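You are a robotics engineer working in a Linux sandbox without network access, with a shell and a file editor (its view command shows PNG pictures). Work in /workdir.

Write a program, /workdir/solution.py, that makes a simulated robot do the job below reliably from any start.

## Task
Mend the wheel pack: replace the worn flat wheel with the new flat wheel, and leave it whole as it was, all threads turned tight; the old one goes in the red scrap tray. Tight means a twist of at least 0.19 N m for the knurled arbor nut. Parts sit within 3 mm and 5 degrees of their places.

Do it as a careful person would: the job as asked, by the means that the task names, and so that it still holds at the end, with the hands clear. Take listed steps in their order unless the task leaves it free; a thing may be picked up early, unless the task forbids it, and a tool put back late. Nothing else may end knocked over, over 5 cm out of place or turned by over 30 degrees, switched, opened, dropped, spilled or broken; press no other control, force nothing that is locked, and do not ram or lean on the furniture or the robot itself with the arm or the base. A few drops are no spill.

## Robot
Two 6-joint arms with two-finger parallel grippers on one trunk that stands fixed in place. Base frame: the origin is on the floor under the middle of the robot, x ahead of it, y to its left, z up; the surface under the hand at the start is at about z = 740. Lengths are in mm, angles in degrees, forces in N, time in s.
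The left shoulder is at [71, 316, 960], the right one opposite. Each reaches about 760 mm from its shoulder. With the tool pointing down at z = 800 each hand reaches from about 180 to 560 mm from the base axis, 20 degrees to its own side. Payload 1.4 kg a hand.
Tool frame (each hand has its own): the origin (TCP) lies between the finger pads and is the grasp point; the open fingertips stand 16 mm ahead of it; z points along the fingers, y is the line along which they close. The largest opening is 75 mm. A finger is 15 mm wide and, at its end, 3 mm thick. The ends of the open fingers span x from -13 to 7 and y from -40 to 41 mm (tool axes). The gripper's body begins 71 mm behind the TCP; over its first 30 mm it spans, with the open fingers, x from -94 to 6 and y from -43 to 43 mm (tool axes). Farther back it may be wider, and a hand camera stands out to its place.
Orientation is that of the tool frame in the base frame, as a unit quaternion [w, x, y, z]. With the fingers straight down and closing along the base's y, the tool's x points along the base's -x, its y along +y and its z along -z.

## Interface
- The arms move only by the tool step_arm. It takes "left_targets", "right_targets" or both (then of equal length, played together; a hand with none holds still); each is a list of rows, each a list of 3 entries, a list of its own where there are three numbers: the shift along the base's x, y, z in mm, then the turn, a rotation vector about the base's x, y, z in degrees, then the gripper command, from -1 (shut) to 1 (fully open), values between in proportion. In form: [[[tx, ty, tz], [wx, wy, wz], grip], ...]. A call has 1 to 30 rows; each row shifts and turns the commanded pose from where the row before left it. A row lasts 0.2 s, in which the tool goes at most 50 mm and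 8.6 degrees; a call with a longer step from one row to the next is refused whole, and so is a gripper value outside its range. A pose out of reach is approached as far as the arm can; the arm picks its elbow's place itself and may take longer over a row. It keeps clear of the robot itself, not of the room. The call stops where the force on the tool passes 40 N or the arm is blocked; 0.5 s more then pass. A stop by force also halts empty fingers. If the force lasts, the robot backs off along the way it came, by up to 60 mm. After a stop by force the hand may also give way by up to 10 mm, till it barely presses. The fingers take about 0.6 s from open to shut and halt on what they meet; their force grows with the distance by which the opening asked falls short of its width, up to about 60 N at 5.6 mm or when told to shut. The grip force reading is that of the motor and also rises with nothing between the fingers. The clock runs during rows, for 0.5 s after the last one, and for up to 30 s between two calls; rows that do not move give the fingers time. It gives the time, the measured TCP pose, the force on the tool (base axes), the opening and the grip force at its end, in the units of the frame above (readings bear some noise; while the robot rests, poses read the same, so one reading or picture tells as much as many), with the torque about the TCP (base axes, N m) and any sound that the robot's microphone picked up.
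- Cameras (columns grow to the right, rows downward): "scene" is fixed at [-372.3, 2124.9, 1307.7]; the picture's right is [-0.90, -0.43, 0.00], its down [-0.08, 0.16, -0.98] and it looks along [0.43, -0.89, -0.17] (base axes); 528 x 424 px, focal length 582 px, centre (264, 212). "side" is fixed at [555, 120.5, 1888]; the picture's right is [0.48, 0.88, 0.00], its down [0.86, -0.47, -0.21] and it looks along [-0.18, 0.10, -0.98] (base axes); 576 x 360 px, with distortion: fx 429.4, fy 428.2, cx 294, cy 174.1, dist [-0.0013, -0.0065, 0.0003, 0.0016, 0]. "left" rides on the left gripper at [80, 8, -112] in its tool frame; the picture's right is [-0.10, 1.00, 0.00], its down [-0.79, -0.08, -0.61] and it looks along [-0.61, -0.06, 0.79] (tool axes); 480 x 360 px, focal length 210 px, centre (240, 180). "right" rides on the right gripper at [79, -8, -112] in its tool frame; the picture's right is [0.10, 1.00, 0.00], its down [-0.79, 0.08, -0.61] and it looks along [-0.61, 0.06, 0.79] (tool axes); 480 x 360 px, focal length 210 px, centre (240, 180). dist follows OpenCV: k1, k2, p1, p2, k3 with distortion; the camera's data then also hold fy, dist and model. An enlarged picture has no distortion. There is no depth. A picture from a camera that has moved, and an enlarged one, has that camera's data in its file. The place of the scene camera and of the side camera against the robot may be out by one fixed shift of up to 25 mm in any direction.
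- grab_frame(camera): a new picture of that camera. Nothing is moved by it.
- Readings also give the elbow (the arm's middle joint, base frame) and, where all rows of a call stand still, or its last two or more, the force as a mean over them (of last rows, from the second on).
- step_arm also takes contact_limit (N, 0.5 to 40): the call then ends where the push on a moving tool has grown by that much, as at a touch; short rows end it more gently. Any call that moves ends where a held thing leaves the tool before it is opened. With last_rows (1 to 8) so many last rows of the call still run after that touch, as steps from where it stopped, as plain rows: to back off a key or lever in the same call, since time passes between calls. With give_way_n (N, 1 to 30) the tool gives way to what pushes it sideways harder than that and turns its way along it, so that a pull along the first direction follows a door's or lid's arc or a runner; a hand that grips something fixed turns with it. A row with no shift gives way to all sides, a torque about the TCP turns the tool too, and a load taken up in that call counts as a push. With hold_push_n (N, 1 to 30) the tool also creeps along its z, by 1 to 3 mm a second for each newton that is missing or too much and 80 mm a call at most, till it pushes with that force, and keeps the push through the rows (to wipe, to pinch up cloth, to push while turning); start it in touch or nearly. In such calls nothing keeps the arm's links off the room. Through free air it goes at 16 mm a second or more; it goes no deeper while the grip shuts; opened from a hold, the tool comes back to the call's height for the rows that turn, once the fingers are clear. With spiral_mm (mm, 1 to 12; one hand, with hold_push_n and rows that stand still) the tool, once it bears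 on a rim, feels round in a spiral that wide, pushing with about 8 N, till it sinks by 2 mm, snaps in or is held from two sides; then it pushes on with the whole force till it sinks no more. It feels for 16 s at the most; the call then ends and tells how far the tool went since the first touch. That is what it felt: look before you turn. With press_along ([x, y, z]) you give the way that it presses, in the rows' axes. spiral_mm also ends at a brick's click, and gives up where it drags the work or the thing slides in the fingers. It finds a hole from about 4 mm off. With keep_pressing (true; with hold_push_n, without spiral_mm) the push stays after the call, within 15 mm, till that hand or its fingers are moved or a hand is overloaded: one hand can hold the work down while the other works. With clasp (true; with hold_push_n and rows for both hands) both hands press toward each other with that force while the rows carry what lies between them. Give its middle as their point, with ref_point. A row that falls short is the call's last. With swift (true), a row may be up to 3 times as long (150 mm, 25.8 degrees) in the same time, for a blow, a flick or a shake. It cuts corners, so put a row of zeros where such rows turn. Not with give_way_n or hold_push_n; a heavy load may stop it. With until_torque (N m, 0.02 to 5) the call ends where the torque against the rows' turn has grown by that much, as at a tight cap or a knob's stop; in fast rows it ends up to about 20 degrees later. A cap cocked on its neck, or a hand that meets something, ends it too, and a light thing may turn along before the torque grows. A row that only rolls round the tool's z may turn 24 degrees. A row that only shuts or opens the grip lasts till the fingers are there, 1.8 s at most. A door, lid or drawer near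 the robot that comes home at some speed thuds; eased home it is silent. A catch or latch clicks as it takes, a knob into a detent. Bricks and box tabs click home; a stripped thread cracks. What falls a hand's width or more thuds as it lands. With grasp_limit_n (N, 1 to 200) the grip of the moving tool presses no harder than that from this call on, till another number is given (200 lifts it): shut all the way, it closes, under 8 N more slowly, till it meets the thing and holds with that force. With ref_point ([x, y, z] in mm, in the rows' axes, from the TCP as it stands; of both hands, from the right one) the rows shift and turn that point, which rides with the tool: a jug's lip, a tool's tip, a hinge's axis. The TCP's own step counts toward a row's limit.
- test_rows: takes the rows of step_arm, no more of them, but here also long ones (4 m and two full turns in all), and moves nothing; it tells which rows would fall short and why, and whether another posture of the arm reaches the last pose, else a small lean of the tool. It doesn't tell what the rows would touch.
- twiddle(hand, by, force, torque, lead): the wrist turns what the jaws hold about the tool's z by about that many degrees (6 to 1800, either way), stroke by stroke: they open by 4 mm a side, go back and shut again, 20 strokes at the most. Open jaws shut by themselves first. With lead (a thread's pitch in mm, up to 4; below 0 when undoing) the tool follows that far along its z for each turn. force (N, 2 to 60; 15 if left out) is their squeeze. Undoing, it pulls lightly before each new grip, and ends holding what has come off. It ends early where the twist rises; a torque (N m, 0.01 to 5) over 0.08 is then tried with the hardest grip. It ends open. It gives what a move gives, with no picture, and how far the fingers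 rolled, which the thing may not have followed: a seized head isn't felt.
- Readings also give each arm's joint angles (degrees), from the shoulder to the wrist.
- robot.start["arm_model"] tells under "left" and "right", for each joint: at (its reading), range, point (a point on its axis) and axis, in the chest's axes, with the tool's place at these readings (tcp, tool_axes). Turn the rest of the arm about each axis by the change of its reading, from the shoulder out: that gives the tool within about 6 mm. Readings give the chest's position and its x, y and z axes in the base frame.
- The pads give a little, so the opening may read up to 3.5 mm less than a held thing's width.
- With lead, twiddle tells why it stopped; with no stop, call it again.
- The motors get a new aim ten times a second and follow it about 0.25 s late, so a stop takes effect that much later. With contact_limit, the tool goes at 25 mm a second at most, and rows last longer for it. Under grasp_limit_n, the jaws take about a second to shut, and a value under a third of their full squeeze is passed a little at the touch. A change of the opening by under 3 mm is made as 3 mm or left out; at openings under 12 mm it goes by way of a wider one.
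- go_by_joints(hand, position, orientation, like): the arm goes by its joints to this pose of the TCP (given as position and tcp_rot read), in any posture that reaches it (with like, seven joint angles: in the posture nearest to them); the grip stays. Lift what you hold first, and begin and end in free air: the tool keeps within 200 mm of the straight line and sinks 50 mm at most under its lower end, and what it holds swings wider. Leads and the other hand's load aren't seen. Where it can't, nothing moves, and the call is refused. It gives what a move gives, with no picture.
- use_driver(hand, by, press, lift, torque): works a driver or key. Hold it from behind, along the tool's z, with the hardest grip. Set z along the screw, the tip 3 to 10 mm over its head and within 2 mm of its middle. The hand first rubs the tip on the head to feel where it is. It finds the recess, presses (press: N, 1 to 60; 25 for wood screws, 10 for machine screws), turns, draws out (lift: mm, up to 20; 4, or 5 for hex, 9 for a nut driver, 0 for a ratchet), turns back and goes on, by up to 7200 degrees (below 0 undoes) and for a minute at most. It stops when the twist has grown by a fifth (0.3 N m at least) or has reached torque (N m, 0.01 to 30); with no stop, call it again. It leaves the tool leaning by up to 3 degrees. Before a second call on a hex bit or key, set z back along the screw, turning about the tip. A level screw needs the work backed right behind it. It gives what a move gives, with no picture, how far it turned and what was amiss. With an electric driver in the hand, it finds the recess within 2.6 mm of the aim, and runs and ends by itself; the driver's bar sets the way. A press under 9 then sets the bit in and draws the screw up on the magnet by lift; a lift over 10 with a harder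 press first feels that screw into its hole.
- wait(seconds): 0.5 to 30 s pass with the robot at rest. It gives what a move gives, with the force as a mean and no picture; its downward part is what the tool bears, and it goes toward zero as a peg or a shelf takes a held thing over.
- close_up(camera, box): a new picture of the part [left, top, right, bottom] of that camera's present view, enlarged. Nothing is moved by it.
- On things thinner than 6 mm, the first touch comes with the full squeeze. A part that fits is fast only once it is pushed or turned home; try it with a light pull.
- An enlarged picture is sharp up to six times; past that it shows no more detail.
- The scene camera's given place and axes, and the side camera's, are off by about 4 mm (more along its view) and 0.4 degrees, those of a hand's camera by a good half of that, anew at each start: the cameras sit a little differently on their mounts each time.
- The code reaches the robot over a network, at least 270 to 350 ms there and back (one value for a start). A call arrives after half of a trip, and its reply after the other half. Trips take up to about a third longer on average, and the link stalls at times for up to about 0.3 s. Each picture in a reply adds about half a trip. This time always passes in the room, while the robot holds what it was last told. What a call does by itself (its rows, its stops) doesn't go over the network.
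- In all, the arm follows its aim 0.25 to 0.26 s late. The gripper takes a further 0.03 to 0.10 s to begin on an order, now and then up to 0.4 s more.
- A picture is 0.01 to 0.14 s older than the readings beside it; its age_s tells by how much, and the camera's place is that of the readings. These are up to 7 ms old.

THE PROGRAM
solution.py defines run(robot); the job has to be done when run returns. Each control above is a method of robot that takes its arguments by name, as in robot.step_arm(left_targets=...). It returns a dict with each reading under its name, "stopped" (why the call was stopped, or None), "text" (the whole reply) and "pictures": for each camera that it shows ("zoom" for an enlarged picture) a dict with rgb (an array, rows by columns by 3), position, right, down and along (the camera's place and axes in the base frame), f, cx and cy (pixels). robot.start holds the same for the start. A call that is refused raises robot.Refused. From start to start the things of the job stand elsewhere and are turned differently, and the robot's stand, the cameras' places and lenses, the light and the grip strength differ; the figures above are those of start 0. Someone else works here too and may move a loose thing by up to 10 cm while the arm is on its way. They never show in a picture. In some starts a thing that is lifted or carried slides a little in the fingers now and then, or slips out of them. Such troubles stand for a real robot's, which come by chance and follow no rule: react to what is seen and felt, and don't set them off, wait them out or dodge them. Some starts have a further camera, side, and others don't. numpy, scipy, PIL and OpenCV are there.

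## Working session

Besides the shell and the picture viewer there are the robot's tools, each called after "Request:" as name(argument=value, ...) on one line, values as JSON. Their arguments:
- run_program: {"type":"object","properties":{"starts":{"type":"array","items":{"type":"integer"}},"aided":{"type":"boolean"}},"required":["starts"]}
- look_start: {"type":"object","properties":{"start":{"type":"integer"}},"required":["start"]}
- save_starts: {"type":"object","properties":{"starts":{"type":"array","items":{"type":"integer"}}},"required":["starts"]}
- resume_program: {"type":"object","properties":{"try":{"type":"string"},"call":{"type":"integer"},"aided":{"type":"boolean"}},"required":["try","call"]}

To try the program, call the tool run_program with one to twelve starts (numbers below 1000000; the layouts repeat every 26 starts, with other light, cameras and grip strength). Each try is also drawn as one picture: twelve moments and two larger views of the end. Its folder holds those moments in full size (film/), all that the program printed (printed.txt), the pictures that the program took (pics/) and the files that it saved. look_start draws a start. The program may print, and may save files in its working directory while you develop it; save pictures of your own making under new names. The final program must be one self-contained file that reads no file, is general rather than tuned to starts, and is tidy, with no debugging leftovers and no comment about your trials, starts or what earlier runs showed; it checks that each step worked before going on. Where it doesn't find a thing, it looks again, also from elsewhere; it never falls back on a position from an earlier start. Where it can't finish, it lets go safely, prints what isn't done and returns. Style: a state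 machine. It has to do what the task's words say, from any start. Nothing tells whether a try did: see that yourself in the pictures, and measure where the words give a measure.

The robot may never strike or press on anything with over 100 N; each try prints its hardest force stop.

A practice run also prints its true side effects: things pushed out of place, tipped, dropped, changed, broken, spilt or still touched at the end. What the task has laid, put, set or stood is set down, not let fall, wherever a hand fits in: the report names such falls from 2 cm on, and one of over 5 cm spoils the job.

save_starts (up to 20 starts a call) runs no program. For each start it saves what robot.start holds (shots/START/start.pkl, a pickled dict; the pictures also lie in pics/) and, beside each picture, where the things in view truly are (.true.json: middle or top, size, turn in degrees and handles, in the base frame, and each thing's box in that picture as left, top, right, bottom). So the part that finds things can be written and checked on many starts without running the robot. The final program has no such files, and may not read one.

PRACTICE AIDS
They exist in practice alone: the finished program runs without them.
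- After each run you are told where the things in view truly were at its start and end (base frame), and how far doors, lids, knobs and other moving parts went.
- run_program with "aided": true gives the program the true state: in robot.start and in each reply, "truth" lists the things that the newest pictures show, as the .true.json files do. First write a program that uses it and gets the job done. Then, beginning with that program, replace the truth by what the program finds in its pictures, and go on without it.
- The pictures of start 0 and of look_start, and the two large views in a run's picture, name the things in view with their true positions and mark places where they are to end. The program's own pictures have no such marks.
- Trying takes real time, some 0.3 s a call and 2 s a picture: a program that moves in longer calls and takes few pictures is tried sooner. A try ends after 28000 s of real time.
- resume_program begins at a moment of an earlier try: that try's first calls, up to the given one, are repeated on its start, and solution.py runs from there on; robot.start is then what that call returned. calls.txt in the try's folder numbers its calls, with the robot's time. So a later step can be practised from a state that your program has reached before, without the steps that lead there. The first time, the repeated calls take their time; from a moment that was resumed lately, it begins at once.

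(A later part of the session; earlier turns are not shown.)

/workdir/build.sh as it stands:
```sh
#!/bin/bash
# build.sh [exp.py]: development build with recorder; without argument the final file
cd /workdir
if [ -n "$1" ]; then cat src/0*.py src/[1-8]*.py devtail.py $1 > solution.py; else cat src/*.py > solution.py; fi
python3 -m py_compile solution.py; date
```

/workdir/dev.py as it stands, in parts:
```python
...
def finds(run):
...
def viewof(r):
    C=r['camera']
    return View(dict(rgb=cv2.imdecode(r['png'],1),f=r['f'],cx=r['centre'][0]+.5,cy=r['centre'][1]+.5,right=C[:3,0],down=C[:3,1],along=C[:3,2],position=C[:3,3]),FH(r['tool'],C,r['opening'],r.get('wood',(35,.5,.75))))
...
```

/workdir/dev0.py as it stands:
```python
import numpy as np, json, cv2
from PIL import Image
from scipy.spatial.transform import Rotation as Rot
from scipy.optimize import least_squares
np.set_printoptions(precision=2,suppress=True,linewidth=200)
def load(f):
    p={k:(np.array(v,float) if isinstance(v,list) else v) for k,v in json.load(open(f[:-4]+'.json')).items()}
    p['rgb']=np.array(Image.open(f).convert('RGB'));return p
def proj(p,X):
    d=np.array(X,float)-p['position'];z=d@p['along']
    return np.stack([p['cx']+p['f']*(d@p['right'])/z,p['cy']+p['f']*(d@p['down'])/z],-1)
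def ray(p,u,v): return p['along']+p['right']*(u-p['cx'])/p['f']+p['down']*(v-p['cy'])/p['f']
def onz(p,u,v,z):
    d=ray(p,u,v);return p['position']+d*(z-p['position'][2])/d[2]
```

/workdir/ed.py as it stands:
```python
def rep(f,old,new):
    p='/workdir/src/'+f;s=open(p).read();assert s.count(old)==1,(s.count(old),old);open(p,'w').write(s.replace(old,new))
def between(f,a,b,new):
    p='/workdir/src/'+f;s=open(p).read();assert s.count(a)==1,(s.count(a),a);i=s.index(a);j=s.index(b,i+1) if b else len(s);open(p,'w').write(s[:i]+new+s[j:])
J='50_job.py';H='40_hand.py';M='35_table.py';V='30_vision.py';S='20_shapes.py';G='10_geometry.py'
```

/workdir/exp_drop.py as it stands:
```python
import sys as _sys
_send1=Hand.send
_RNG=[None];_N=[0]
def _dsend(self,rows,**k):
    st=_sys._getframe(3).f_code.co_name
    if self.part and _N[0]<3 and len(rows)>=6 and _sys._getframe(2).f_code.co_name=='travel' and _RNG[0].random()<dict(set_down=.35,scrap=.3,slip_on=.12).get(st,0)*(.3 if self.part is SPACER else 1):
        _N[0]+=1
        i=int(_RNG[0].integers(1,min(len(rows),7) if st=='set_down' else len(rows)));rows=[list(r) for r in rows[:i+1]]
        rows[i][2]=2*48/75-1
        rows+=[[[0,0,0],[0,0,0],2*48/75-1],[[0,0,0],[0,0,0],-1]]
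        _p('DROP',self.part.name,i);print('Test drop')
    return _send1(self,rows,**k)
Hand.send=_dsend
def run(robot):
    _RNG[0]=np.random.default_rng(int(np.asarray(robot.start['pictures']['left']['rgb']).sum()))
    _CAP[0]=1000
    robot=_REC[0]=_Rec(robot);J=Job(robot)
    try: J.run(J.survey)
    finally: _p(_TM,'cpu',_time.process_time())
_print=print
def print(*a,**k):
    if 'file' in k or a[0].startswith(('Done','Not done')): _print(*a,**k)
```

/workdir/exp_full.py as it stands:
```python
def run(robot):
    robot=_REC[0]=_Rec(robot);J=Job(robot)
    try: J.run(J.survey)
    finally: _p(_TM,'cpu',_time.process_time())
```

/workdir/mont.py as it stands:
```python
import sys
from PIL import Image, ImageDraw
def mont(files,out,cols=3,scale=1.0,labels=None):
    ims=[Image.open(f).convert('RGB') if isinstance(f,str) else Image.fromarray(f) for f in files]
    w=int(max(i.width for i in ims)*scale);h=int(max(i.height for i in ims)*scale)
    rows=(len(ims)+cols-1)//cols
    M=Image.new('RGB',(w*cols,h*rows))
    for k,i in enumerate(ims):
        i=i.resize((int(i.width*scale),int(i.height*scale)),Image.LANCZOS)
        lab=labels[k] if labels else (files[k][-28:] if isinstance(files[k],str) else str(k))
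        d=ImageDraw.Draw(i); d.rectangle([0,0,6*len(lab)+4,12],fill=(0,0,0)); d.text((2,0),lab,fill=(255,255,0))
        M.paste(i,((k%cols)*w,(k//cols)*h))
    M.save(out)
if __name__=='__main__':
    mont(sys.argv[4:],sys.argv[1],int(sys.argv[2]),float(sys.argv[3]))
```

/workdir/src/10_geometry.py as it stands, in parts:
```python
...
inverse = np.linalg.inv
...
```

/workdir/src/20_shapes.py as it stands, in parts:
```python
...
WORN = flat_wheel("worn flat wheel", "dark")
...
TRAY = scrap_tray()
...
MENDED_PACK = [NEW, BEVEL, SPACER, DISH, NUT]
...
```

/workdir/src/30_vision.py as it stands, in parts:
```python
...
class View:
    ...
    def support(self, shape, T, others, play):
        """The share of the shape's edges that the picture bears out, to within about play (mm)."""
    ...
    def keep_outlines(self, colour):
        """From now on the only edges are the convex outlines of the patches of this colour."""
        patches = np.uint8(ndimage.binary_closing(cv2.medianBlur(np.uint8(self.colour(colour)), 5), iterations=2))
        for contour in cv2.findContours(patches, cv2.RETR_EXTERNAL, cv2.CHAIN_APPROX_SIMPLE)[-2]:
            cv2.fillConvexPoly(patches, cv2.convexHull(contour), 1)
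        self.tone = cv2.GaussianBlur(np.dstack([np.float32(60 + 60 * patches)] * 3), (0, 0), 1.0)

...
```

Request:
run_program(starts=[212,213,214,215,216,217,218,219,220,221,222,223], aided=true)

```text
start 212: the program crashed; ended at 25 s after 12 calls; force stops 0; side effects: none; picture: runs/022_start212/film.png
truly, at the start (base frame, mm): new flat wheel middle [484.0, -94.0, 750.0], turned -114.0 degrees; bevel wheel middle [553.0, 315.0, 814.0], turned -90.0 degrees; thick spacer middle [553.0, 315.0, 828.0], turned -90.0 degrees; dish wheel middle [553.0, 315.0, 841.0], turned -90.0 degrees; knurled arbor nut middle [553.0, 315.0, 857.0], turned -90.0 degrees; worn flat wheel middle [553.0, 315.0, 794.0], turned -90.0 degrees; red scrap tray top [513.0, -255.0, 744.0], turned -90.0 degrees; desk code reader middle [503.0, 55.0, 769.0], turned -80.0 degrees; red scrap tray middle [513.0, -255.0, 751.0], turned -90.0 degrees
truly, at the end (base frame, mm): new flat wheel middle [484.0, -94.0, 750.0], turned -114.0 degrees; bevel wheel middle [553.0, 315.0, 814.0], turned -90.0 degrees; thick spacer middle [553.0, 315.0, 828.0], turned -90.0 degrees; dish wheel middle [553.0, 315.0, 841.0], turned -90.0 degrees; knurled arbor nut middle [553.0, 315.0, 857.0], turned -90.0 degrees; worn flat wheel middle [553.0, 315.0, 794.0], turned -90.0 degrees; red scrap tray top [513.0, -255.0, 744.0], turned -90.0 degrees; red scrap tray middle [513.0, -255.0, 751.0], turned -90.0 degrees; desk code reader middle [503.0, 55.0, 769.0], turned -80.0 degrees
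Traceback (most recent call last):
  File "solution.py", line 1850, in run
    try: J.run(J.survey)
         ~~~~~^^^^^^^^^^
  File "solution.py", line 952, in run
    following = state()
  File "solution.py", line 1753, in g
    try: return f(self,*a,**k)
                ~^^^^^^^^^^^^^
  File "solution.py", line 974, in survey
    self.places[thing] = self.search(thing)
                         ~~~~~~~~~~~^^^^^^^
  File "solution.py", line 1353, in search
    seen = self.spot(hand, thing)
  File "solution.py", line 1375, in spot
    seen = self.recognise(hand, thing, guesses, width)
  File "solution.py", line 1745, in _recognise
    try: return _rec0(self,hand,thing,guesses,span)
                ~~~~~^^^^^^^^^^^^^^^^^^^^^^^^^^^^^^
  File "solution.py", line 1398, in recognise
    view, others = hand.look_at(thing, guesses[0], span), self.blockers(hand, thing)
                   ~~~~~~~~~~~~^^^^^^^^^^^^^^^^^^^^^^^^^
  File "solution.py", line 866, in look_at
    points, _ = shape.edges((inverse(guess) @ self.pose @ self.mount)[:3, 3], 6.0)
                ~~~~~~~~~~~^^^^^^^^^^^^^^^^^^^^^^^^^^^^^^^^^^^^^^^^^^^^^^^^^^^^^^^
  File "solution.py", line 198, in edges
    seen &= ~self.hides(points, 2 * points - eye, -0.4)
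             ~~~~~~~~~~^^^^^^^^^^^^^^^^^^^^^^^^^^^^^^^^
  File "solution.py", line 206, in hides
    under, over = (abs(margin), margin) if eye[2] > 0 else (margin, abs(margin))
                                           ^^^^^^^^^^
ValueError: The truth value of an array with more than one element is ambiguous. Use a.any() or a.all()

start 213: the program crashed; ended at 24 s after 12 calls; force stops 0; side effects: none; picture: runs/022_start213/film.png
truly, at the start (base frame, mm): new flat wheel middle [451.0, -73.0, 750.0], turned 24.0 degrees; bevel wheel middle [553.0, 315.0, 814.0], turned -90.0 degrees; dish wheel middle [553.0, 315.0, 841.0], turned -90.0 degrees; knurled arbor nut middle [553.0, 315.0, 857.0], turned -90.0 degrees; worn flat wheel middle [553.0, 315.0, 794.0], turned -90.0 degrees; red scrap tray top [513.0, -255.0, 744.0], turned -90.0 degrees; desk code reader middle [503.0, 55.0, 769.0], turned -80.0 degrees; red scrap tray middle [513.0, -255.0, 751.0], turned -90.0 degrees
truly, at the end (base frame, mm): new flat wheel middle [451.0, -73.0, 750.0], turned 24.0 degrees; bevel wheel middle [553.0, 315.0, 814.0], turned -90.0 degrees; thick spacer middle [553.0, 315.0, 828.0], turned -90.0 degrees; dish wheel middle [553.0, 315.0, 841.0], turned -90.0 degrees; knurled arbor nut middle [553.0, 315.0, 857.0], turned -90.0 degrees; worn flat wheel middle [553.0, 315.0, 794.0], turned -90.0 degrees; red scrap tray top [513.0, -255.0, 744.0], turned -90.0 degrees; red scrap tray middle [513.0, -255.0, 751.0], turned -90.0 degrees; desk code reader middle [503.0, 55.0, 769.0], turned -80.0 degrees
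Traceback (most recent call last):
  File "solution.py", line 1850, in run
    try: J.run(J.survey)
         ~~~~~^^^^^^^^^^
  File "solution.py", line 952, in run
    following = state()
  File "solution.py", line 1753, in g
    try: return f(self,*a,**k)
                ~^^^^^^^^^^^^^
  File "solution.py", line 974, in survey
    self.places[thing] = self.search(thing)
                         ~~~~~~~~~~~^^^^^^^
  File "solution.py", line 1353, in search
    seen = self.spot(hand, thing)
  File "solution.py", line 1375, in spot
    seen = self.recognise(hand, thing, guesses, width)
  File "solution.py", line 1745, in _recognise
    try: return _rec0(self,hand,thing,guesses,span)
                ~~~~~^^^^^^^^^^^^^^^^^^^^^^^^^^^^^^
  File "solution.py", line 1398, in recognise
    view, others = hand.look_at(thing, guesses[0], span), self.blockers(hand, thing)
                   ~~~~~~~~~~~~^^^^^^^^^^^^^^^^^^^^^^^^^
  File "solution.py", line 866, in look_at
    points, _ = shape.edges((inverse(guess) @ self.pose @ self.mount)[:3, 3], 6.0)
                ~~~~~~~~~~~^^^^^^^^^^^^^^^^^^^^^^^^^^^^^^^^^^^^^^^^^^^^^^^^^^^^^^^
  File "solution.py", line 198, in edges
    seen &= ~self.hides(points, 2 * points - eye, -0.4)
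             ~~~~~~~~~~^^^^^^^^^^^^^^^^^^^^^^^^^^^^^^^^
  File "solution.py", line 206, in hides
    under, over = (abs(margin), margin) if eye[2] > 0 else (margin, abs(margin))
                                           ^^^^^^^^^^
ValueError: The truth value of an array with more than one element is ambiguous. Use a.any() or a.all()

start 214: the program crashed; ended at 25 s after 12 calls; force stops 0; side effects: none; picture: runs/022_start214/film.png
truly, at the start (base frame, mm): new flat wheel middle [477.0, 81.0, 750.0], turned 166.0 degrees; bevel wheel middle [553.0, 215.0, 814.0], turned -90.0 degrees; thick spacer middle [553.0, 215.0, 828.0], turned -90.0 degrees; dish wheel middle [553.0, 215.0, 841.0], turned -90.0 degrees; knurled arbor nut middle [553.0, 215.0, 857.0], turned -90.0 degrees; worn flat wheel middle [553.0, 215.0, 794.0], turned -90.0 degrees; red scrap tray top [470.0, -184.0, 744.0], turned 88.0 degrees; desk code reader middle [503.0, -45.0, 769.0], turned -80.0 degrees; red scrap tray middle [470.0, -184.0, 751.0], turned 88.0 degrees
truly, at the end (base frame, mm): new flat wheel middle [477.0, 81.0, 750.0], turned 166.0 degrees; bevel wheel middle [553.0, 215.0, 814.0], turned -90.0 degrees; thick spacer middle [553.0, 215.0, 828.0], turned -90.0 degrees; dish wheel middle [553.0, 215.0, 841.0], turned -90.0 degrees; knurled arbor nut middle [553.0, 215.0, 857.0], turned -90.0 degrees; worn flat wheel middle [553.0, 215.0, 794.0], turned -90.0 degrees; red scrap tray top [470.0, -184.0, 744.0], turned 88.0 degrees; red scrap tray middle [470.0, -184.0, 751.0], turned 88.0 degrees; desk code reader middle [503.0, -45.0, 769.0], turned -80.0 degrees
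Traceback (most recent call last):
  File "solution.py", line 1850, in run
    try: J.run(J.survey)
         ~~~~~^^^^^^^^^^
  File "solution.py", line 952, in run
    following = state()
  File "solution.py", line 1753, in g
    try: return f(self,*a,**k)
                ~^^^^^^^^^^^^^
  File "solution.py", line 974, in survey
    self.places[thing] = self.search(thing)
                         ~~~~~~~~~~~^^^^^^^
  File "solution.py", line 1353, in search
    seen = self.spot(hand, thing)
  File "solution.py", line 1375, in spot
    seen = self.recognise(hand, thing, guesses, width)
  File "solution.py", line 1745, in _recognise
    try: return _rec0(self,hand,thing,guesses,span)
                ~~~~~^^^^^^^^^^^^^^^^^^^^^^^^^^^^^^
  File "solution.py", line 1398, in recognise
    view, others = hand.look_at(thing, guesses[0], span), self.blockers(hand, thing)
                   ~~~~~~~~~~~~^^^^^^^^^^^^^^^^^^^^^^^^^
  File "solution.py", line 866, in look_at
    points, _ = shape.edges((inverse(guess) @ self.pose @ self.mount)[:3, 3], 6.0)
                ~~~~~~~~~~~^^^^^^^^^^^^^^^^^^^^^^^^^^^^^^^^^^^^^^^^^^^^^^^^^^^^^^^
  File "solution.py", line 198, in edges
    seen &= ~self.hides(points, 2 * points - eye, -0.4)
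             ~~~~~~~~~~^^^^^^^^^^^^^^^^^^^^^^^^^^^^^^^^
  File "solution.py", line 206, in hides
    under, over = (abs(margin), margin) if eye[2] > 0 else (margin, abs(margin))
                                           ^^^^^^^^^^
ValueError: The truth value of an array with more than one element is ambiguous. Use a.any() or a.all()

start 215: the program crashed; ended at 24 s after 12 calls; force stops 0; side effects: none; picture: runs/022_start215/film.png
truly, at the start (base frame, mm): new flat wheel middle [383.0, -73.0, 750.0], turned -145.0 degrees; bevel wheel middle [553.0, 315.0, 814.0], turned -90.0 degrees; dish wheel middle [553.0, 315.0, 841.0], turned -90.0 degrees; knurled arbor nut middle [553.0, 315.0, 857.0], turned -90.0 degrees; worn flat wheel middle [553.0, 315.0, 794.0], turned -90.0 degrees; red scrap tray top [513.0, -255.0, 744.0], turned -90.0 degrees; desk code reader middle [503.0, 55.0, 769.0], turned -80.0 degrees; red scrap tray middle [513.0, -255.0, 751.0], turned -90.0 degrees
truly, at the end (base frame, mm): new flat wheel middle [383.0, -73.0, 750.0], turned -145.0 degrees; bevel wheel middle [553.0, 315.0, 814.0], turned -90.0 degrees; thick spacer middle [553.0, 315.0, 828.0], turned -90.0 degrees; dish wheel middle [553.0, 315.0, 841.0], turned -90.0 degrees; knurled arbor nut middle [553.0, 315.0, 857.0], turned -90.0 degrees; worn flat wheel middle [553.0, 315.0, 794.0], turned -90.0 degrees; red scrap tray top [513.0, -255.0, 744.0], turned -90.0 degrees; red scrap tray middle [513.0, -255.0, 751.0], turned -90.0 degrees; desk code reader middle [503.0, 55.0, 769.0], turned -80.0 degrees
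Traceback (most recent call last):
  File "solution.py", line 1850, in run
    try: J.run(J.survey)
         ~~~~~^^^^^^^^^^
  File "solution.py", line 952, in run
    following = state()
  File "solution.py", line 1753, in g
    try: return f(self,*a,**k)
                ~^^^^^^^^^^^^^
  File "solution.py", line 974, in survey
    self.places[thing] = self.search(thing)
                         ~~~~~~~~~~~^^^^^^^
  File "solution.py", line 1353, in search
    seen = self.spot(hand, thing)
  File "solution.py", line 1375, in spot
    seen = self.recognise(hand, thing, guesses, width)
  File "solution.py", line 1745, in _recognise
    try: return _rec0(self,hand,thing,guesses,span)
                ~~~~~^^^^^^^^^^^^^^^^^^^^^^^^^^^^^^
  File "solution.py", line 1398, in recognise
    view, others = hand.look_at(thing, guesses[0], span), self.blockers(hand, thing)
                   ~~~~~~~~~~~~^^^^^^^^^^^^^^^^^^^^^^^^^
  File "solution.py", line 866, in look_at
    points, _ = shape.edges((inverse(guess) @ self.pose @ self.mount)[:3, 3], 6.0)
                ~~~~~~~~~~~^^^^^^^^^^^^^^^^^^^^^^^^^^^^^^^^^^^^^^^^^^^^^^^^^^^^^^^
  File "solution.py", line 198, in edges
    seen &= ~self.hides(points, 2 * points - eye, -0.4)
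             ~~~~~~~~~~^^^^^^^^^^^^^^^^^^^^^^^^^^^^^^^^
  File "solution.py", line 206, in hides
    under, over = (abs(margin), margin) if eye[2] > 0 else (margin, abs(margin))
                                           ^^^^^^^^^^
ValueError: The truth value of an array with more than one element is ambiguous. Use a.any() or a.all()

start 216: the program crashed; ended at 24 s after 12 calls; force stops 0; side effects: none; picture: runs/022_start216/film.png
truly, at the start (base frame, mm): new flat wheel middle [398.0, -139.0, 750.0], turned 9.0 degrees; bevel wheel middle [553.0, 215.0, 814.0], turned -90.0 degrees; thick spacer middle [553.0, 215.0, 828.0], turned -90.0 degrees; dish wheel middle [553.0, 215.0, 841.0], turned -90.0 degrees; knurled arbor nut middle [553.0, 215.0, 857.0], turned -90.0 degrees; worn flat wheel middle [553.0, 215.0, 794.0], turned -90.0 degrees; red scrap tray top [564.0, -223.0, 744.0], turned -10.0 degrees; desk code reader middle [503.0, -45.0, 769.0], turned -80.0 degrees; red scrap tray middle [564.0, -223.0, 751.0], turned -10.0 degrees
truly, at the end (base frame, mm): new flat wheel middle [398.0, -139.0, 750.0], turned 9.0 degrees; bevel wheel middle [553.0, 215.0, 814.0], turned -90.0 degrees; thick spacer middle [553.0, 215.0, 828.0], turned -90.0 degrees; dish wheel middle [553.0, 215.0, 841.0], turned -90.0 degrees; knurled arbor nut middle [553.0, 215.0, 857.0], turned -90.0 degrees; worn flat wheel middle [553.0, 215.0, 794.0], turned -90.0 degrees; red scrap tray top [564.0, -223.0, 744.0], turned -10.0 degrees; red scrap tray middle [564.0, -223.0, 751.0], turned -10.0 degrees; desk code reader middle [503.0, -45.0, 769.0], turned -80.0 degrees
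Traceback (most recent call last):
  File "solution.py", line 1850, in run
    try: J.run(J.survey)
         ~~~~~^^^^^^^^^^
  File "solution.py", line 952, in run
    following = state()
  File "solution.py", line 1753, in g
    try: return f(self,*a,**k)
                ~^^^^^^^^^^^^^
  File "solution.py", line 974, in survey
    self.places[thing] = self.search(thing)
                         ~~~~~~~~~~~^^^^^^^
  File "solution.py", line 1353, in search
    seen = self.spot(hand, thing)
  File "solution.py", line 1375, in spot
    seen = self.recognise(hand, thing, guesses, width)
  File "solution.py", line 1745, in _recognise
    try: return _rec0(self,hand,thing,guesses,span)
                ~~~~~^^^^^^^^^^^^^^^^^^^^^^^^^^^^^^
  File "solution.py", line 1398, in recognise
    view, others = hand.look_at(thing, guesses[0], span), self.blockers(hand, thing)
                   ~~~~~~~~~~~~^^^^^^^^^^^^^^^^^^^^^^^^^
  File "solution.py", line 866, in look_at
    points, _ = shape.edges((inverse(guess) @ self.pose @ self.mount)[:3, 3], 6.0)
                ~~~~~~~~~~~^^^^^^^^^^^^^^^^^^^^^^^^^^^^^^^^^^^^^^^^^^^^^^^^^^^^^^^
  File "solution.py", line 198, in edges
    seen &= ~self.hides(points, 2 * points - eye, -0.4)
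             ~~~~~~~~~~^^^^^^^^^^^^^^^^^^^^^^^^^^^^^^^^
  File "solution.py", line 206, in hides
    under, over = (abs(margin), margin) if eye[2] > 0 else (margin, abs(margin))
                                           ^^^^^^^^^^
ValueError: The truth value of an array with more than one element is ambiguous. Use a.any() or a.all()

start 217: the program crashed; ended at 24 s after 12 calls; force stops 0; side effects: none; picture: runs/022_start217/film.png
truly, at the start (base frame, mm): new flat wheel middle [497.0, 171.0, 750.0], turned -167.0 degrees; bevel wheel middle [553.0, 315.0, 814.0], turned -90.0 degrees; thick spacer middle [553.0, 315.0, 828.0], turned -90.0 degrees; dish wheel middle [553.0, 315.0, 841.0], turned -90.0 degrees; knurled arbor nut middle [553.0, 315.0, 857.0], turned -90.0 degrees; worn flat wheel middle [553.0, 315.0, 794.0], turned -90.0 degrees; red scrap tray top [513.0, -255.0, 744.0], turned -90.0 degrees; red scrap tray middle [513.0, -255.0, 751.0], turned -90.0 degrees; desk code reader middle [503.0, 55.0, 769.0], turned -80.0 degrees
truly, at the end (base frame, mm): new flat wheel middle [497.0, 171.0, 750.0], turned -167.0 degrees; bevel wheel middle [553.0, 315.0, 814.0], turned -90.0 degrees; thick spacer middle [553.0, 315.0, 828.0], turned -90.0 degrees; dish wheel middle [553.0, 315.0, 841.0], turned -90.0 degrees; knurled arbor nut middle [553.0, 315.0, 857.0], turned -90.0 degrees; worn flat wheel middle [553.0, 315.0, 794.0], turned -90.0 degrees; red scrap tray top [513.0, -255.0, 744.0], turned -90.0 degrees; red scrap tray middle [513.0, -255.0, 751.0], turned -90.0 degrees; desk code reader middle [503.0, 55.0, 769.0], turned -80.0 degrees
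Traceback (most recent call last):
  File "solution.py", line 1850, in run
    try: J.run(J.survey)
         ~~~~~^^^^^^^^^^
  File "solution.py", line 952, in run
    following = state()
  File "solution.py", line 1753, in g
    try: return f(self,*a,**k)
                ~^^^^^^^^^^^^^
  File "solution.py", line 974, in survey
    self.places[thing] = self.search(thing)
                         ~~~~~~~~~~~^^^^^^^
  File "solution.py", line 1353, in search
    seen = self.spot(hand, thing)
  File "solution.py", line 1375, in spot
    seen = self.recognise(hand, thing, guesses, width)
  File "solution.py", line 1745, in _recognise
    try: return _rec0(self,hand,thing,guesses,span)
                ~~~~~^^^^^^^^^^^^^^^^^^^^^^^^^^^^^^
  File "solution.py", line 1398, in recognise
    view, others = hand.look_at(thing, guesses[0], span), self.blockers(hand, thing)
                   ~~~~~~~~~~~~^^^^^^^^^^^^^^^^^^^^^^^^^
  File "solution.py", line 866, in look_at
    points, _ = shape.edges((inverse(guess) @ self.pose @ self.mount)[:3, 3], 6.0)
                ~~~~~~~~~~~^^^^^^^^^^^^^^^^^^^^^^^^^^^^^^^^^^^^^^^^^^^^^^^^^^^^^^^
  File "solution.py", line 198, in edges
    seen &= ~self.hides(points, 2 * points - eye, -0.4)
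             ~~~~~~~~~~^^^^^^^^^^^^^^^^^^^^^^^^^^^^^^^^
  File "solution.py", line 206, in hides
    under, over = (abs(margin), margin) if eye[2] > 0 else (margin, abs(margin))
                                           ^^^^^^^^^^
ValueError: The truth value of an array with more than one element is ambiguous. Use a.any() or a.all()

start 218: the program crashed; ended at 22 s after 12 calls; force stops 0; side effects: none; picture: runs/022_start218/film.png
truly, at the start (base frame, mm): new flat wheel middle [492.0, 276.0, 750.0], turned 81.0 degrees; bevel wheel middle [453.0, 415.0, 814.0], turned -90.0 degrees; dish wheel middle [453.0, 415.0, 841.0], turned -90.0 degrees; knurled arbor nut middle [453.0, 415.0, 857.0], turned -90.0 degrees; worn flat wheel middle [453.0, 415.0, 794.0], turned -90.0 degrees; red scrap tray top [413.0, -155.0, 744.0], turned -90.0 degrees; red scrap tray middle [413.0, -155.0, 751.0], turned -90.0 degrees; desk code reader middle [403.0, 155.0, 769.0], turned -80.0 degrees
truly, at the end (base frame, mm): new flat wheel middle [492.0, 276.0, 750.0], turned 81.0 degrees; bevel wheel middle [453.0, 415.0, 814.0], turned -90.0 degrees; dish wheel middle [453.0, 415.0, 841.0], turned -90.0 degrees; knurled arbor nut middle [453.0, 415.0, 857.0], turned -90.0 degrees; worn flat wheel middle [453.0, 415.0, 794.0], turned -90.0 degrees; red scrap tray top [413.0, -155.0, 744.0], turned -90.0 degrees; desk code reader middle [403.0, 155.0, 769.0], turned -80.0 degrees; red scrap tray middle [413.0, -155.0, 751.0], turned -90.0 degrees
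Traceback (most recent call last):
  File "solution.py", line 1850, in run
    try: J.run(J.survey)
         ~~~~~^^^^^^^^^^
  File "solution.py", line 952, in run
    following = state()
  File "solution.py", line 1753, in g
    try: return f(self,*a,**k)
                ~^^^^^^^^^^^^^
  File "solution.py", line 974, in survey
    self.places[thing] = self.search(thing)
                         ~~~~~~~~~~~^^^^^^^
  File "solution.py", line 1353, in search
    seen = self.spot(hand, thing)
  File "solution.py", line 1375, in spot
    seen = self.recognise(hand, thing, guesses, width)
  File "solution.py", line 1745, in _recognise
    try: return _rec0(self,hand,thing,guesses,span)
                ~~~~~^^^^^^^^^^^^^^^^^^^^^^^^^^^^^^
  File "solution.py", line 1398, in recognise
    view, others = hand.look_at(thing, guesses[0], span), self.blockers(hand, thing)
                   ~~~~~~~~~~~~^^^^^^^^^^^^^^^^^^^^^^^^^
  File "solution.py", line 866, in look_at
    points, _ = shape.edges((inverse(guess) @ self.pose @ self.mount)[:3, 3], 6.0)
                ~~~~~~~~~~~^^^^^^^^^^^^^^^^^^^^^^^^^^^^^^^^^^^^^^^^^^^^^^^^^^^^^^^
  File "solution.py", line 198, in edges
    seen &= ~self.hides(points, 2 * points - eye, -0.4)
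             ~~~~~~~~~~^^^^^^^^^^^^^^^^^^^^^^^^^^^^^^^^
  File "solution.py", line 206, in hides
    under, over = (abs(margin), margin) if eye[2] > 0 else (margin, abs(margin))
                                           ^^^^^^^^^^
ValueError: The truth value of an array with more than one element is ambiguous. Use a.any() or a.all()

start 219: the program crashed; ended at 24 s after 12 calls; force stops 0; side effects: none; picture: runs/022_start219/film.png
truly, at the start (base frame, mm): new flat wheel middle [626.0, 68.0, 750.0], turned -171.0 degrees; bevel wheel middle [553.0, 265.0, 814.0], turned -90.0 degrees; thick spacer middle [553.0, 265.0, 828.0], turned -90.0 degrees; dish wheel middle [553.0, 265.0, 841.0], turned -90.0 degrees; knurled arbor nut middle [553.0, 265.0, 857.0], turned -90.0 degrees; worn flat wheel middle [553.0, 265.0, 794.0], turned -90.0 degrees; red scrap tray top [513.0, -305.0, 744.0], turned -90.0 degrees; desk code reader middle [503.0, 5.0, 769.0], turned -80.0 degrees; red scrap tray middle [513.0, -305.0, 751.0], turned -90.0 degrees
truly, at the end (base frame, mm): new flat wheel middle [626.0, 68.0, 750.0], turned -171.0 degrees; bevel wheel middle [553.0, 265.0, 814.0], turned -90.0 degrees; thick spacer middle [553.0, 265.0, 828.0], turned -90.0 degrees; dish wheel middle [553.0, 265.0, 841.0], turned -90.0 degrees; knurled arbor nut middle [553.0, 265.0, 857.0], turned -90.0 degrees; worn flat wheel middle [553.0, 265.0, 794.0], turned -90.0 degrees; red scrap tray top [513.0, -305.0, 744.0], turned -90.0 degrees; red scrap tray middle [513.0, -305.0, 751.0], turned -90.0 degrees
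Traceback (most recent call last):
  File "solution.py", line 1850, in run
    try: J.run(J.survey)
         ~~~~~^^^^^^^^^^
  File "solution.py", line 952, in run
    following = state()
  File "solution.py", line 1753, in g
    try: return f(self,*a,**k)
                ~^^^^^^^^^^^^^
  File "solution.py", line 974, in survey
    self.places[thing] = self.search(thing)
                         ~~~~~~~~~~~^^^^^^^
  File "solution.py", line 1353, in search
    seen = self.spot(hand, thing)
  File "solution.py", line 1375, in spot
    seen = self.recognise(hand, thing, guesses, width)
  File "solution.py", line 1745, in _recognise
    try: return _rec0(self,hand,thing,guesses,span)
                ~~~~~^^^^^^^^^^^^^^^^^^^^^^^^^^^^^^
  File "solution.py", line 1398, in recognise
    view, others = hand.look_at(thing, guesses[0], span), self.blockers(hand, thing)
                   ~~~~~~~~~~~~^^^^^^^^^^^^^^^^^^^^^^^^^
  File "solution.py", line 866, in look_at
    points, _ = shape.edges((inverse(guess) @ self.pose @ self.mount)[:3, 3], 6.0)
                ~~~~~~~~~~~^^^^^^^^^^^^^^^^^^^^^^^^^^^^^^^^^^^^^^^^^^^^^^^^^^^^^^^
  File "solution.py", line 198, in edges
    seen &= ~self.hides(points, 2 * points - eye, -0.4)
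             ~~~~~~~~~~^^^^^^^^^^^^^^^^^^^^^^^^^^^^^^^^
  File "solution.py", line 206, in hides
    under, over = (abs(margin), margin) if eye[2] > 0 else (margin, abs(margin))
                                           ^^^^^^^^^^
ValueError: The truth value of an array with more than one element is ambiguous. Use a.any() or a.all()

start 220: the program crashed; ended at 23 s after 12 calls; force stops 0; side effects: none; picture: runs/022_start220/film.png
truly, at the start (base frame, mm): new flat wheel middle [367.0, 15.0, 750.0], turned 15.0 degrees; bevel wheel middle [453.0, 415.0, 814.0], turned -90.0 degrees; thick spacer middle [453.0, 415.0, 828.0], turned -90.0 degrees; dish wheel middle [453.0, 415.0, 841.0], turned -90.0 degrees; knurled arbor nut middle [453.0, 415.0, 857.0], turned -90.0 degrees; worn flat wheel middle [453.0, 415.0, 794.0], turned -90.0 degrees; red scrap tray top [413.0, -155.0, 744.0], turned -90.0 degrees; red scrap tray middle [413.0, -155.0, 751.0], turned -90.0 degrees
truly, at the end (base frame, mm): new flat wheel middle [367.0, 15.0, 750.0], turned 15.0 degrees; bevel wheel middle [453.0, 415.0, 814.0], turned -90.0 degrees; thick spacer middle [453.0, 415.0, 828.0], turned -90.0 degrees; dish wheel middle [453.0, 415.0, 841.0], turned -90.0 degrees; knurled arbor nut middle [453.0, 415.0, 857.0], turned -90.0 degrees; worn flat wheel middle [453.0, 415.0, 794.0], turned -90.0 degrees; red scrap tray top [413.0, -155.0, 744.0], turned -90.0 degrees; desk code reader middle [403.0, 155.0, 769.0], turned -80.0 degrees; red scrap tray middle [413.0, -155.0, 751.0], turned -90.0 degrees; wheel pack leaflet middle [686.0, 457.0, 873.0], turned -83.0 degrees
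Traceback (most recent call last):
  File "solution.py", line 1850, in run
    try: J.run(J.survey)
         ~~~~~^^^^^^^^^^
  File "solution.py", line 952, in run
    following = state()
  File "solution.py", line 1753, in g
    try: return f(self,*a,**k)
                ~^^^^^^^^^^^^^
  File "solution.py", line 974, in survey
    self.places[thing] = self.search(thing)
                         ~~~~~~~~~~~^^^^^^^
  File "solution.py", line 1353, in search
    seen = self.spot(hand, thing)
  File "solution.py", line 1375, in spot
    seen = self.recognise(hand, thing, guesses, width)
  File "solution.py", line 1745, in _recognise
    try: return _rec0(self,hand,thing,guesses,span)
                ~~~~~^^^^^^^^^^^^^^^^^^^^^^^^^^^^^^
  File "solution.py", line 1398, in recognise
    view, others = hand.look_at(thing, guesses[0], span), self.blockers(hand, thing)
                   ~~~~~~~~~~~~^^^^^^^^^^^^^^^^^^^^^^^^^
  File "solution.py", line 866, in look_at
    points, _ = shape.edges((inverse(guess) @ self.pose @ self.mount)[:3, 3], 6.0)
                ~~~~~~~~~~~^^^^^^^^^^^^^^^^^^^^^^^^^^^^^^^^^^^^^^^^^^^^^^^^^^^^^^^
  File "solution.py", line 198, in edges
    seen &= ~self.hides(points, 2 * points - eye, -0.4)
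             ~~~~~~~~~~^^^^^^^^^^^^^^^^^^^^^^^^^^^^^^^^
  File "solution.py", line 206, in hides
    under, over = (abs(margin), margin) if eye[2] > 0 else (margin, abs(margin))
                                           ^^^^^^^^^^
ValueError: The truth value of an array with more than one element is ambiguous. Use a.any() or a.all()

start 221: the program crashed; ended at 24 s after 12 calls; force stops 0; side effects: none; picture: runs/022_start221/film.png
truly, at the start (base frame, mm): new flat wheel middle [440.0, -134.0, 750.0], turned -81.0 degrees; bevel wheel middle [553.0, 265.0, 814.0], turned -90.0 degrees; thick spacer middle [553.0, 265.0, 828.0], turned -90.0 degrees; dish wheel middle [553.0, 265.0, 841.0], turned -90.0 degrees; knurled arbor nut middle [553.0, 265.0, 857.0], turned -90.0 degrees; worn flat wheel middle [553.0, 265.0, 794.0], turned -90.0 degrees; red scrap tray top [513.0, -305.0, 744.0], turned -90.0 degrees; desk code reader middle [503.0, 5.0, 769.0], turned -80.0 degrees; red scrap tray middle [513.0, -305.0, 751.0], turned -90.0 degrees
truly, at the end (base frame, mm): new flat wheel middle [440.0, -134.0, 750.0], turned -81.0 degrees; bevel wheel middle [553.0, 265.0, 814.0], turned -90.0 degrees; thick spacer middle [553.0, 265.0, 828.0], turned -90.0 degrees; dish wheel middle [553.0, 265.0, 841.0], turned -90.0 degrees; knurled arbor nut middle [553.0, 265.0, 857.0], turned -90.0 degrees; worn flat wheel middle [553.0, 265.0, 794.0], turned -90.0 degrees; red scrap tray top [513.0, -305.0, 744.0], turned -90.0 degrees; red scrap tray middle [513.0, -305.0, 751.0], turned -90.0 degrees
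Traceback (most recent call last):
  File "solution.py", line 1850, in run
    try: J.run(J.survey)
         ~~~~~^^^^^^^^^^
  File "solution.py", line 952, in run
    following = state()
  File "solution.py", line 1753, in g
    try: return f(self,*a,**k)
                ~^^^^^^^^^^^^^
  File "solution.py", line 974, in survey
    self.places[thing] = self.search(thing)
                         ~~~~~~~~~~~^^^^^^^
  File "solution.py", line 1353, in search
    seen = self.spot(hand, thing)
  File "solution.py", line 1375, in spot
    seen = self.recognise(hand, thing, guesses, width)
  File "solution.py", line 1745, in _recognise
    try: return _rec0(self,hand,thing,guesses,span)
                ~~~~~^^^^^^^^^^^^^^^^^^^^^^^^^^^^^^
  File "solution.py", line 1398, in recognise
    view, others = hand.look_at(thing, guesses[0], span), self.blockers(hand, thing)
                   ~~~~~~~~~~~~^^^^^^^^^^^^^^^^^^^^^^^^^
  File "solution.py", line 866, in look_at
    points, _ = shape.edges((inverse(guess) @ self.pose @ self.mount)[:3, 3], 6.0)
                ~~~~~~~~~~~^^^^^^^^^^^^^^^^^^^^^^^^^^^^^^^^^^^^^^^^^^^^^^^^^^^^^^^
  File "solution.py", line 198, in edges
    seen &= ~self.hides(points, 2 * points - eye, -0.4)
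             ~~~~~~~~~~^^^^^^^^^^^^^^^^^^^^^^^^^^^^^^^^
  File "solution.py", line 206, in hides
    under, over = (abs(margin), margin) if eye[2] > 0 else (margin, abs(margin))
                                           ^^^^^^^^^^
ValueError: The truth value of an array with more than one element is ambiguous. Use a.any() or a.all()

start 222: the program crashed; ended at 25 s after 12 calls; force stops 0; side effects: none; picture: runs/022_start222/film.png
truly, at the start (base frame, mm): new flat wheel middle [463.0, 140.0, 750.0], turned -7.0 degrees; bevel wheel middle [553.0, 265.0, 814.0], turned -90.0 degrees; thick spacer middle [553.0, 265.0, 828.0], turned -90.0 degrees; dish wheel middle [553.0, 265.0, 841.0], turned -90.0 degrees; knurled arbor nut middle [553.0, 265.0, 857.0], turned -90.0 degrees; worn flat wheel middle [553.0, 265.0, 794.0], turned -90.0 degrees; red scrap tray top [513.0, -305.0, 744.0], turned -90.0 degrees; desk code reader middle [503.0, 5.0, 769.0], turned -80.0 degrees; red scrap tray middle [513.0, -305.0, 751.0], turned -90.0 degrees
truly, at the end (base frame, mm): new flat wheel middle [463.0, 140.0, 750.0], turned -7.0 degrees; bevel wheel middle [553.0, 265.0, 814.0], turned -90.0 degrees; thick spacer middle [553.0, 265.0, 828.0], turned -90.0 degrees; dish wheel middle [553.0, 265.0, 841.0], turned -90.0 degrees; knurled arbor nut middle [553.0, 265.0, 857.0], turned -90.0 degrees; worn flat wheel middle [553.0, 265.0, 794.0], turned -90.0 degrees; red scrap tray top [513.0, -305.0, 744.0], turned -90.0 degrees; red scrap tray middle [513.0, -305.0, 751.0], turned -90.0 degrees
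Traceback (most recent call last):
  File "solution.py", line 1850, in run
    try: J.run(J.survey)
         ~~~~~^^^^^^^^^^
  File "solution.py", line 952, in run
    following = state()
  File "solution.py", line 1753, in g
    try: return f(self,*a,**k)
                ~^^^^^^^^^^^^^
  File "solution.py", line 974, in survey
    self.places[thing] = self.search(thing)
                         ~~~~~~~~~~~^^^^^^^
  File "solution.py", line 1353, in search
    seen = self.spot(hand, thing)
  File "solution.py", line 1375, in spot
    seen = self.recognise(hand, thing, guesses, width)
  File "solution.py", line 1745, in _recognise
    try: return _rec0(self,hand,thing,guesses,span)
                ~~~~~^^^^^^^^^^^^^^^^^^^^^^^^^^^^^^
  File "solution.py", line 1398, in recognise
    view, others = hand.look_at(thing, guesses[0], span), self.blockers(hand, thing)
                   ~~~~~~~~~~~~^^^^^^^^^^^^^^^^^^^^^^^^^
  File "solution.py", line 866, in look_at
    points, _ = shape.edges((inverse(guess) @ self.pose @ self.mount)[:3, 3], 6.0)
                ~~~~~~~~~~~^^^^^^^^^^^^^^^^^^^^^^^^^^^^^^^^^^^^^^^^^^^^^^^^^^^^^^^
  File "solution.py", line 198, in edges
    seen &= ~self.hides(points, 2 * points - eye, -0.4)
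             ~~~~~~~~~~^^^^^^^^^^^^^^^^^^^^^^^^^^^^^^^^
  File "solution.py", line 206, in hides
    under, over = (abs(margin), margin) if eye[2] > 0 else (margin, abs(margin))
                                           ^^^^^^^^^^
ValueError: The truth value of an array with more than one element is ambiguous. Use a.any() or a.all()

start 223: the program crashed; ended at 24 s after 12 calls; force stops 0; side effects: none; picture: runs/022_start223/film.png
truly, at the start (base frame, mm): new flat wheel middle [665.0, -72.0, 750.0], turned -14.0 degrees; bevel wheel middle [553.0, 315.0, 814.0], turned -90.0 degrees; dish wheel middle [553.0, 315.0, 841.0], turned -90.0 degrees; knurled arbor nut middle [553.0, 315.0, 857.0], turned -90.0 degrees; worn flat wheel middle [553.0, 315.0, 794.0], turned -90.0 degrees; red scrap tray top [513.0, -255.0, 744.0], turned -90.0 degrees; desk code reader middle [503.0, 55.0, 769.0], turned -80.0 degrees; red scrap tray middle [513.0, -255.0, 751.0], turned -90.0 degrees
truly, at the end (base frame, mm): new flat wheel middle [665.0, -72.0, 750.0], turned -14.0 degrees; bevel wheel middle [553.0, 315.0, 814.0], turned -90.0 degrees; thick spacer middle [553.0, 315.0, 828.0], turned -90.0 degrees; dish wheel middle [553.0, 315.0, 841.0], turned -90.0 degrees; knurled arbor nut middle [553.0, 315.0, 857.0], turned -90.0 degrees; worn flat wheel middle [553.0, 315.0, 794.0], turned -90.0 degrees; red scrap tray top [513.0, -255.0, 744.0], turned -90.0 degrees; red scrap tray middle [513.0, -255.0, 751.0], turned -90.0 degrees; desk code reader middle [503.0, 55.0, 769.0], turned -80.0 degrees
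Traceback (most recent call last):
  File "solution.py", line 1850, in run
    try: J.run(J.survey)
         ~~~~~^^^^^^^^^^
  File "solution.py", line 952, in run
    following = state()
  File "solution.py", line 1753, in g
    try: return f(self,*a,**k)
                ~^^^^^^^^^^^^^
  File "solution.py", line 974, in survey
    self.places[thing] = self.search(thing)
                         ~~~~~~~~~~~^^^^^^^
  File "solution.py", line 1353, in search
    seen = self.spot(hand, thing)
  File "solution.py", line 1375, in spot
    seen = self.recognise(hand, thing, guesses, width)
  File "solution.py", line 1745, in _recognise
    try: return _rec0(self,hand,thing,guesses,span)
                ~~~~~^^^^^^^^^^^^^^^^^^^^^^^^^^^^^^
  File "solution.py", line 1398, in recognise
    view, others = hand.look_at(thing, guesses[0], span), self.blockers(hand, thing)
                   ~~~~~~~~~~~~^^^^^^^^^^^^^^^^^^^^^^^^^
  File "solution.py", line 866, in look_at
    points, _ = shape.edges((inverse(guess) @ self.pose @ self.mount)[:3, 3], 6.0)
                ~~~~~~~~~~~^^^^^^^^^^^^^^^^^^^^^^^^^^^^^^^^^^^^^^^^^^^^^^^^^^^^^^^
  File "solution.py", line 198, in edges
    seen &= ~self.hides(points, 2 * points - eye, -0.4)
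             ~~~~~~~~~~^^^^^^^^^^^^^^^^^^^^^^^^^^^^^^^^
  File "solution.py", line 206, in hides
    under, over = (abs(margin), margin) if eye[2] > 0 else (margin, abs(margin))
                                           ^^^^^^^^^^
ValueError: The truth value of an array with more than one element is ambiguous. Use a.any() or a.all()
```

```bash
cd /workdir && cat > t.py <<'EOF'
from ed import *
rep(S,'''        under, over = (abs(margin), margin) if eye[2] > 0 else (margin, abs(margin))
''','''        under, over = np.where(ray[:, 2] > 0, [[abs(margin)], [margin]], [[margin], [abs(margin)]])
''')
EOF
python3 t.py; cat > t2.py <<'EOF'
from dev import *
F=finds('019_start201');d=[]
for r in F[:60]+F[60::6]:
    th={t.name:t for t in MENDED_PACK+[WORN,TRAY]}.get(r['name'],r['shape']);v=viewof(r)
    if th.by_outline: v.keep_outlines(th.colour)
    if r['name']=='stand': continue
    d.append(v.support(th,inverse(v.camera)@r['T'],r['k']['others'],th.play)-r['s'])
print(len(d),min(d),max(d))
EOF
python3 t2.py; sed 's/J=Job(robot)/J=Job(robot);_CAP[0]=48/; s/    finally/    except RuntimeError as e: print(e)\n    finally/' exp_full.py > exp_smoke.py; ./build.sh exp_smoke.py
```

```text
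82 -3.3306690738754696e-16 2.220446049250313e-16
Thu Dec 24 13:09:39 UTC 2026
```

Request:
run_program(starts=[218], aided=true)

```text
start 218: the program ran to its end; ended at 73 s after 48 calls; force stops 0; side effects: none; picture: runs/023_start218/film.png
truly, at the start (base frame, mm): new flat wheel middle [492.0, 276.0, 750.0], turned 81.0 degrees; bevel wheel middle [453.0, 415.0, 814.0], turned -90.0 degrees; dish wheel middle [453.0, 415.0, 841.0], turned -90.0 degrees; knurled arbor nut middle [453.0, 415.0, 857.0], turned -90.0 degrees; worn flat wheel middle [453.0, 415.0, 794.0], turned -90.0 degrees; red scrap tray top [413.0, -155.0, 744.0], turned -90.0 degrees; red scrap tray middle [413.0, -155.0, 751.0], turned -90.0 degrees; desk code reader middle [403.0, 155.0, 769.0], turned -80.0 degrees
truly, at the end (base frame, mm): new flat wheel middle [492.0, 276.0, 750.0], turned 81.0 degrees; bevel wheel middle [453.0, 415.0, 814.0], turned -90.0 degrees; dish wheel middle [453.0, 415.0, 841.0], turned -90.0 degrees; knurled arbor nut middle [453.0, 415.0, 857.0], turned -90.0 degrees; worn flat wheel middle [453.0, 415.0, 794.0], turned -90.0 degrees; red scrap tray top [413.0, -155.0, 744.0], turned -90.0 degrees; wheel pack leaflet middle [712.0, 347.0, 873.0], turned -75.0 degrees; desk code reader middle [403.0, 155.0, 769.0], turned -80.0 degrees; red scrap tray middle [413.0, -155.0, 751.0], turned -90.0 degrees
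dev cap
```

```bash
cd /workdir && for f in exp_drop.py exp_full.py; do sed -i "s/^    finally: _p(_TM/    except Exception as e:\n        import traceback;_p(traceback.format_exc());print('Not done: DEV CRASH',repr(e)[:150])\n    finally: _p(_TM/" $f; done; cat exp_full.py; ./build.sh exp_drop.py
```

```text
def run(robot):
    robot=_REC[0]=_Rec(robot);J=Job(robot)
    try: J.run(J.survey)
    except Exception as e:
        import traceback;_p(traceback.format_exc());print('Not done: DEV CRASH',repr(e)[:150])
    finally: _p(_TM,'cpu',_time.process_time())
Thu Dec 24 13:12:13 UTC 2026
```

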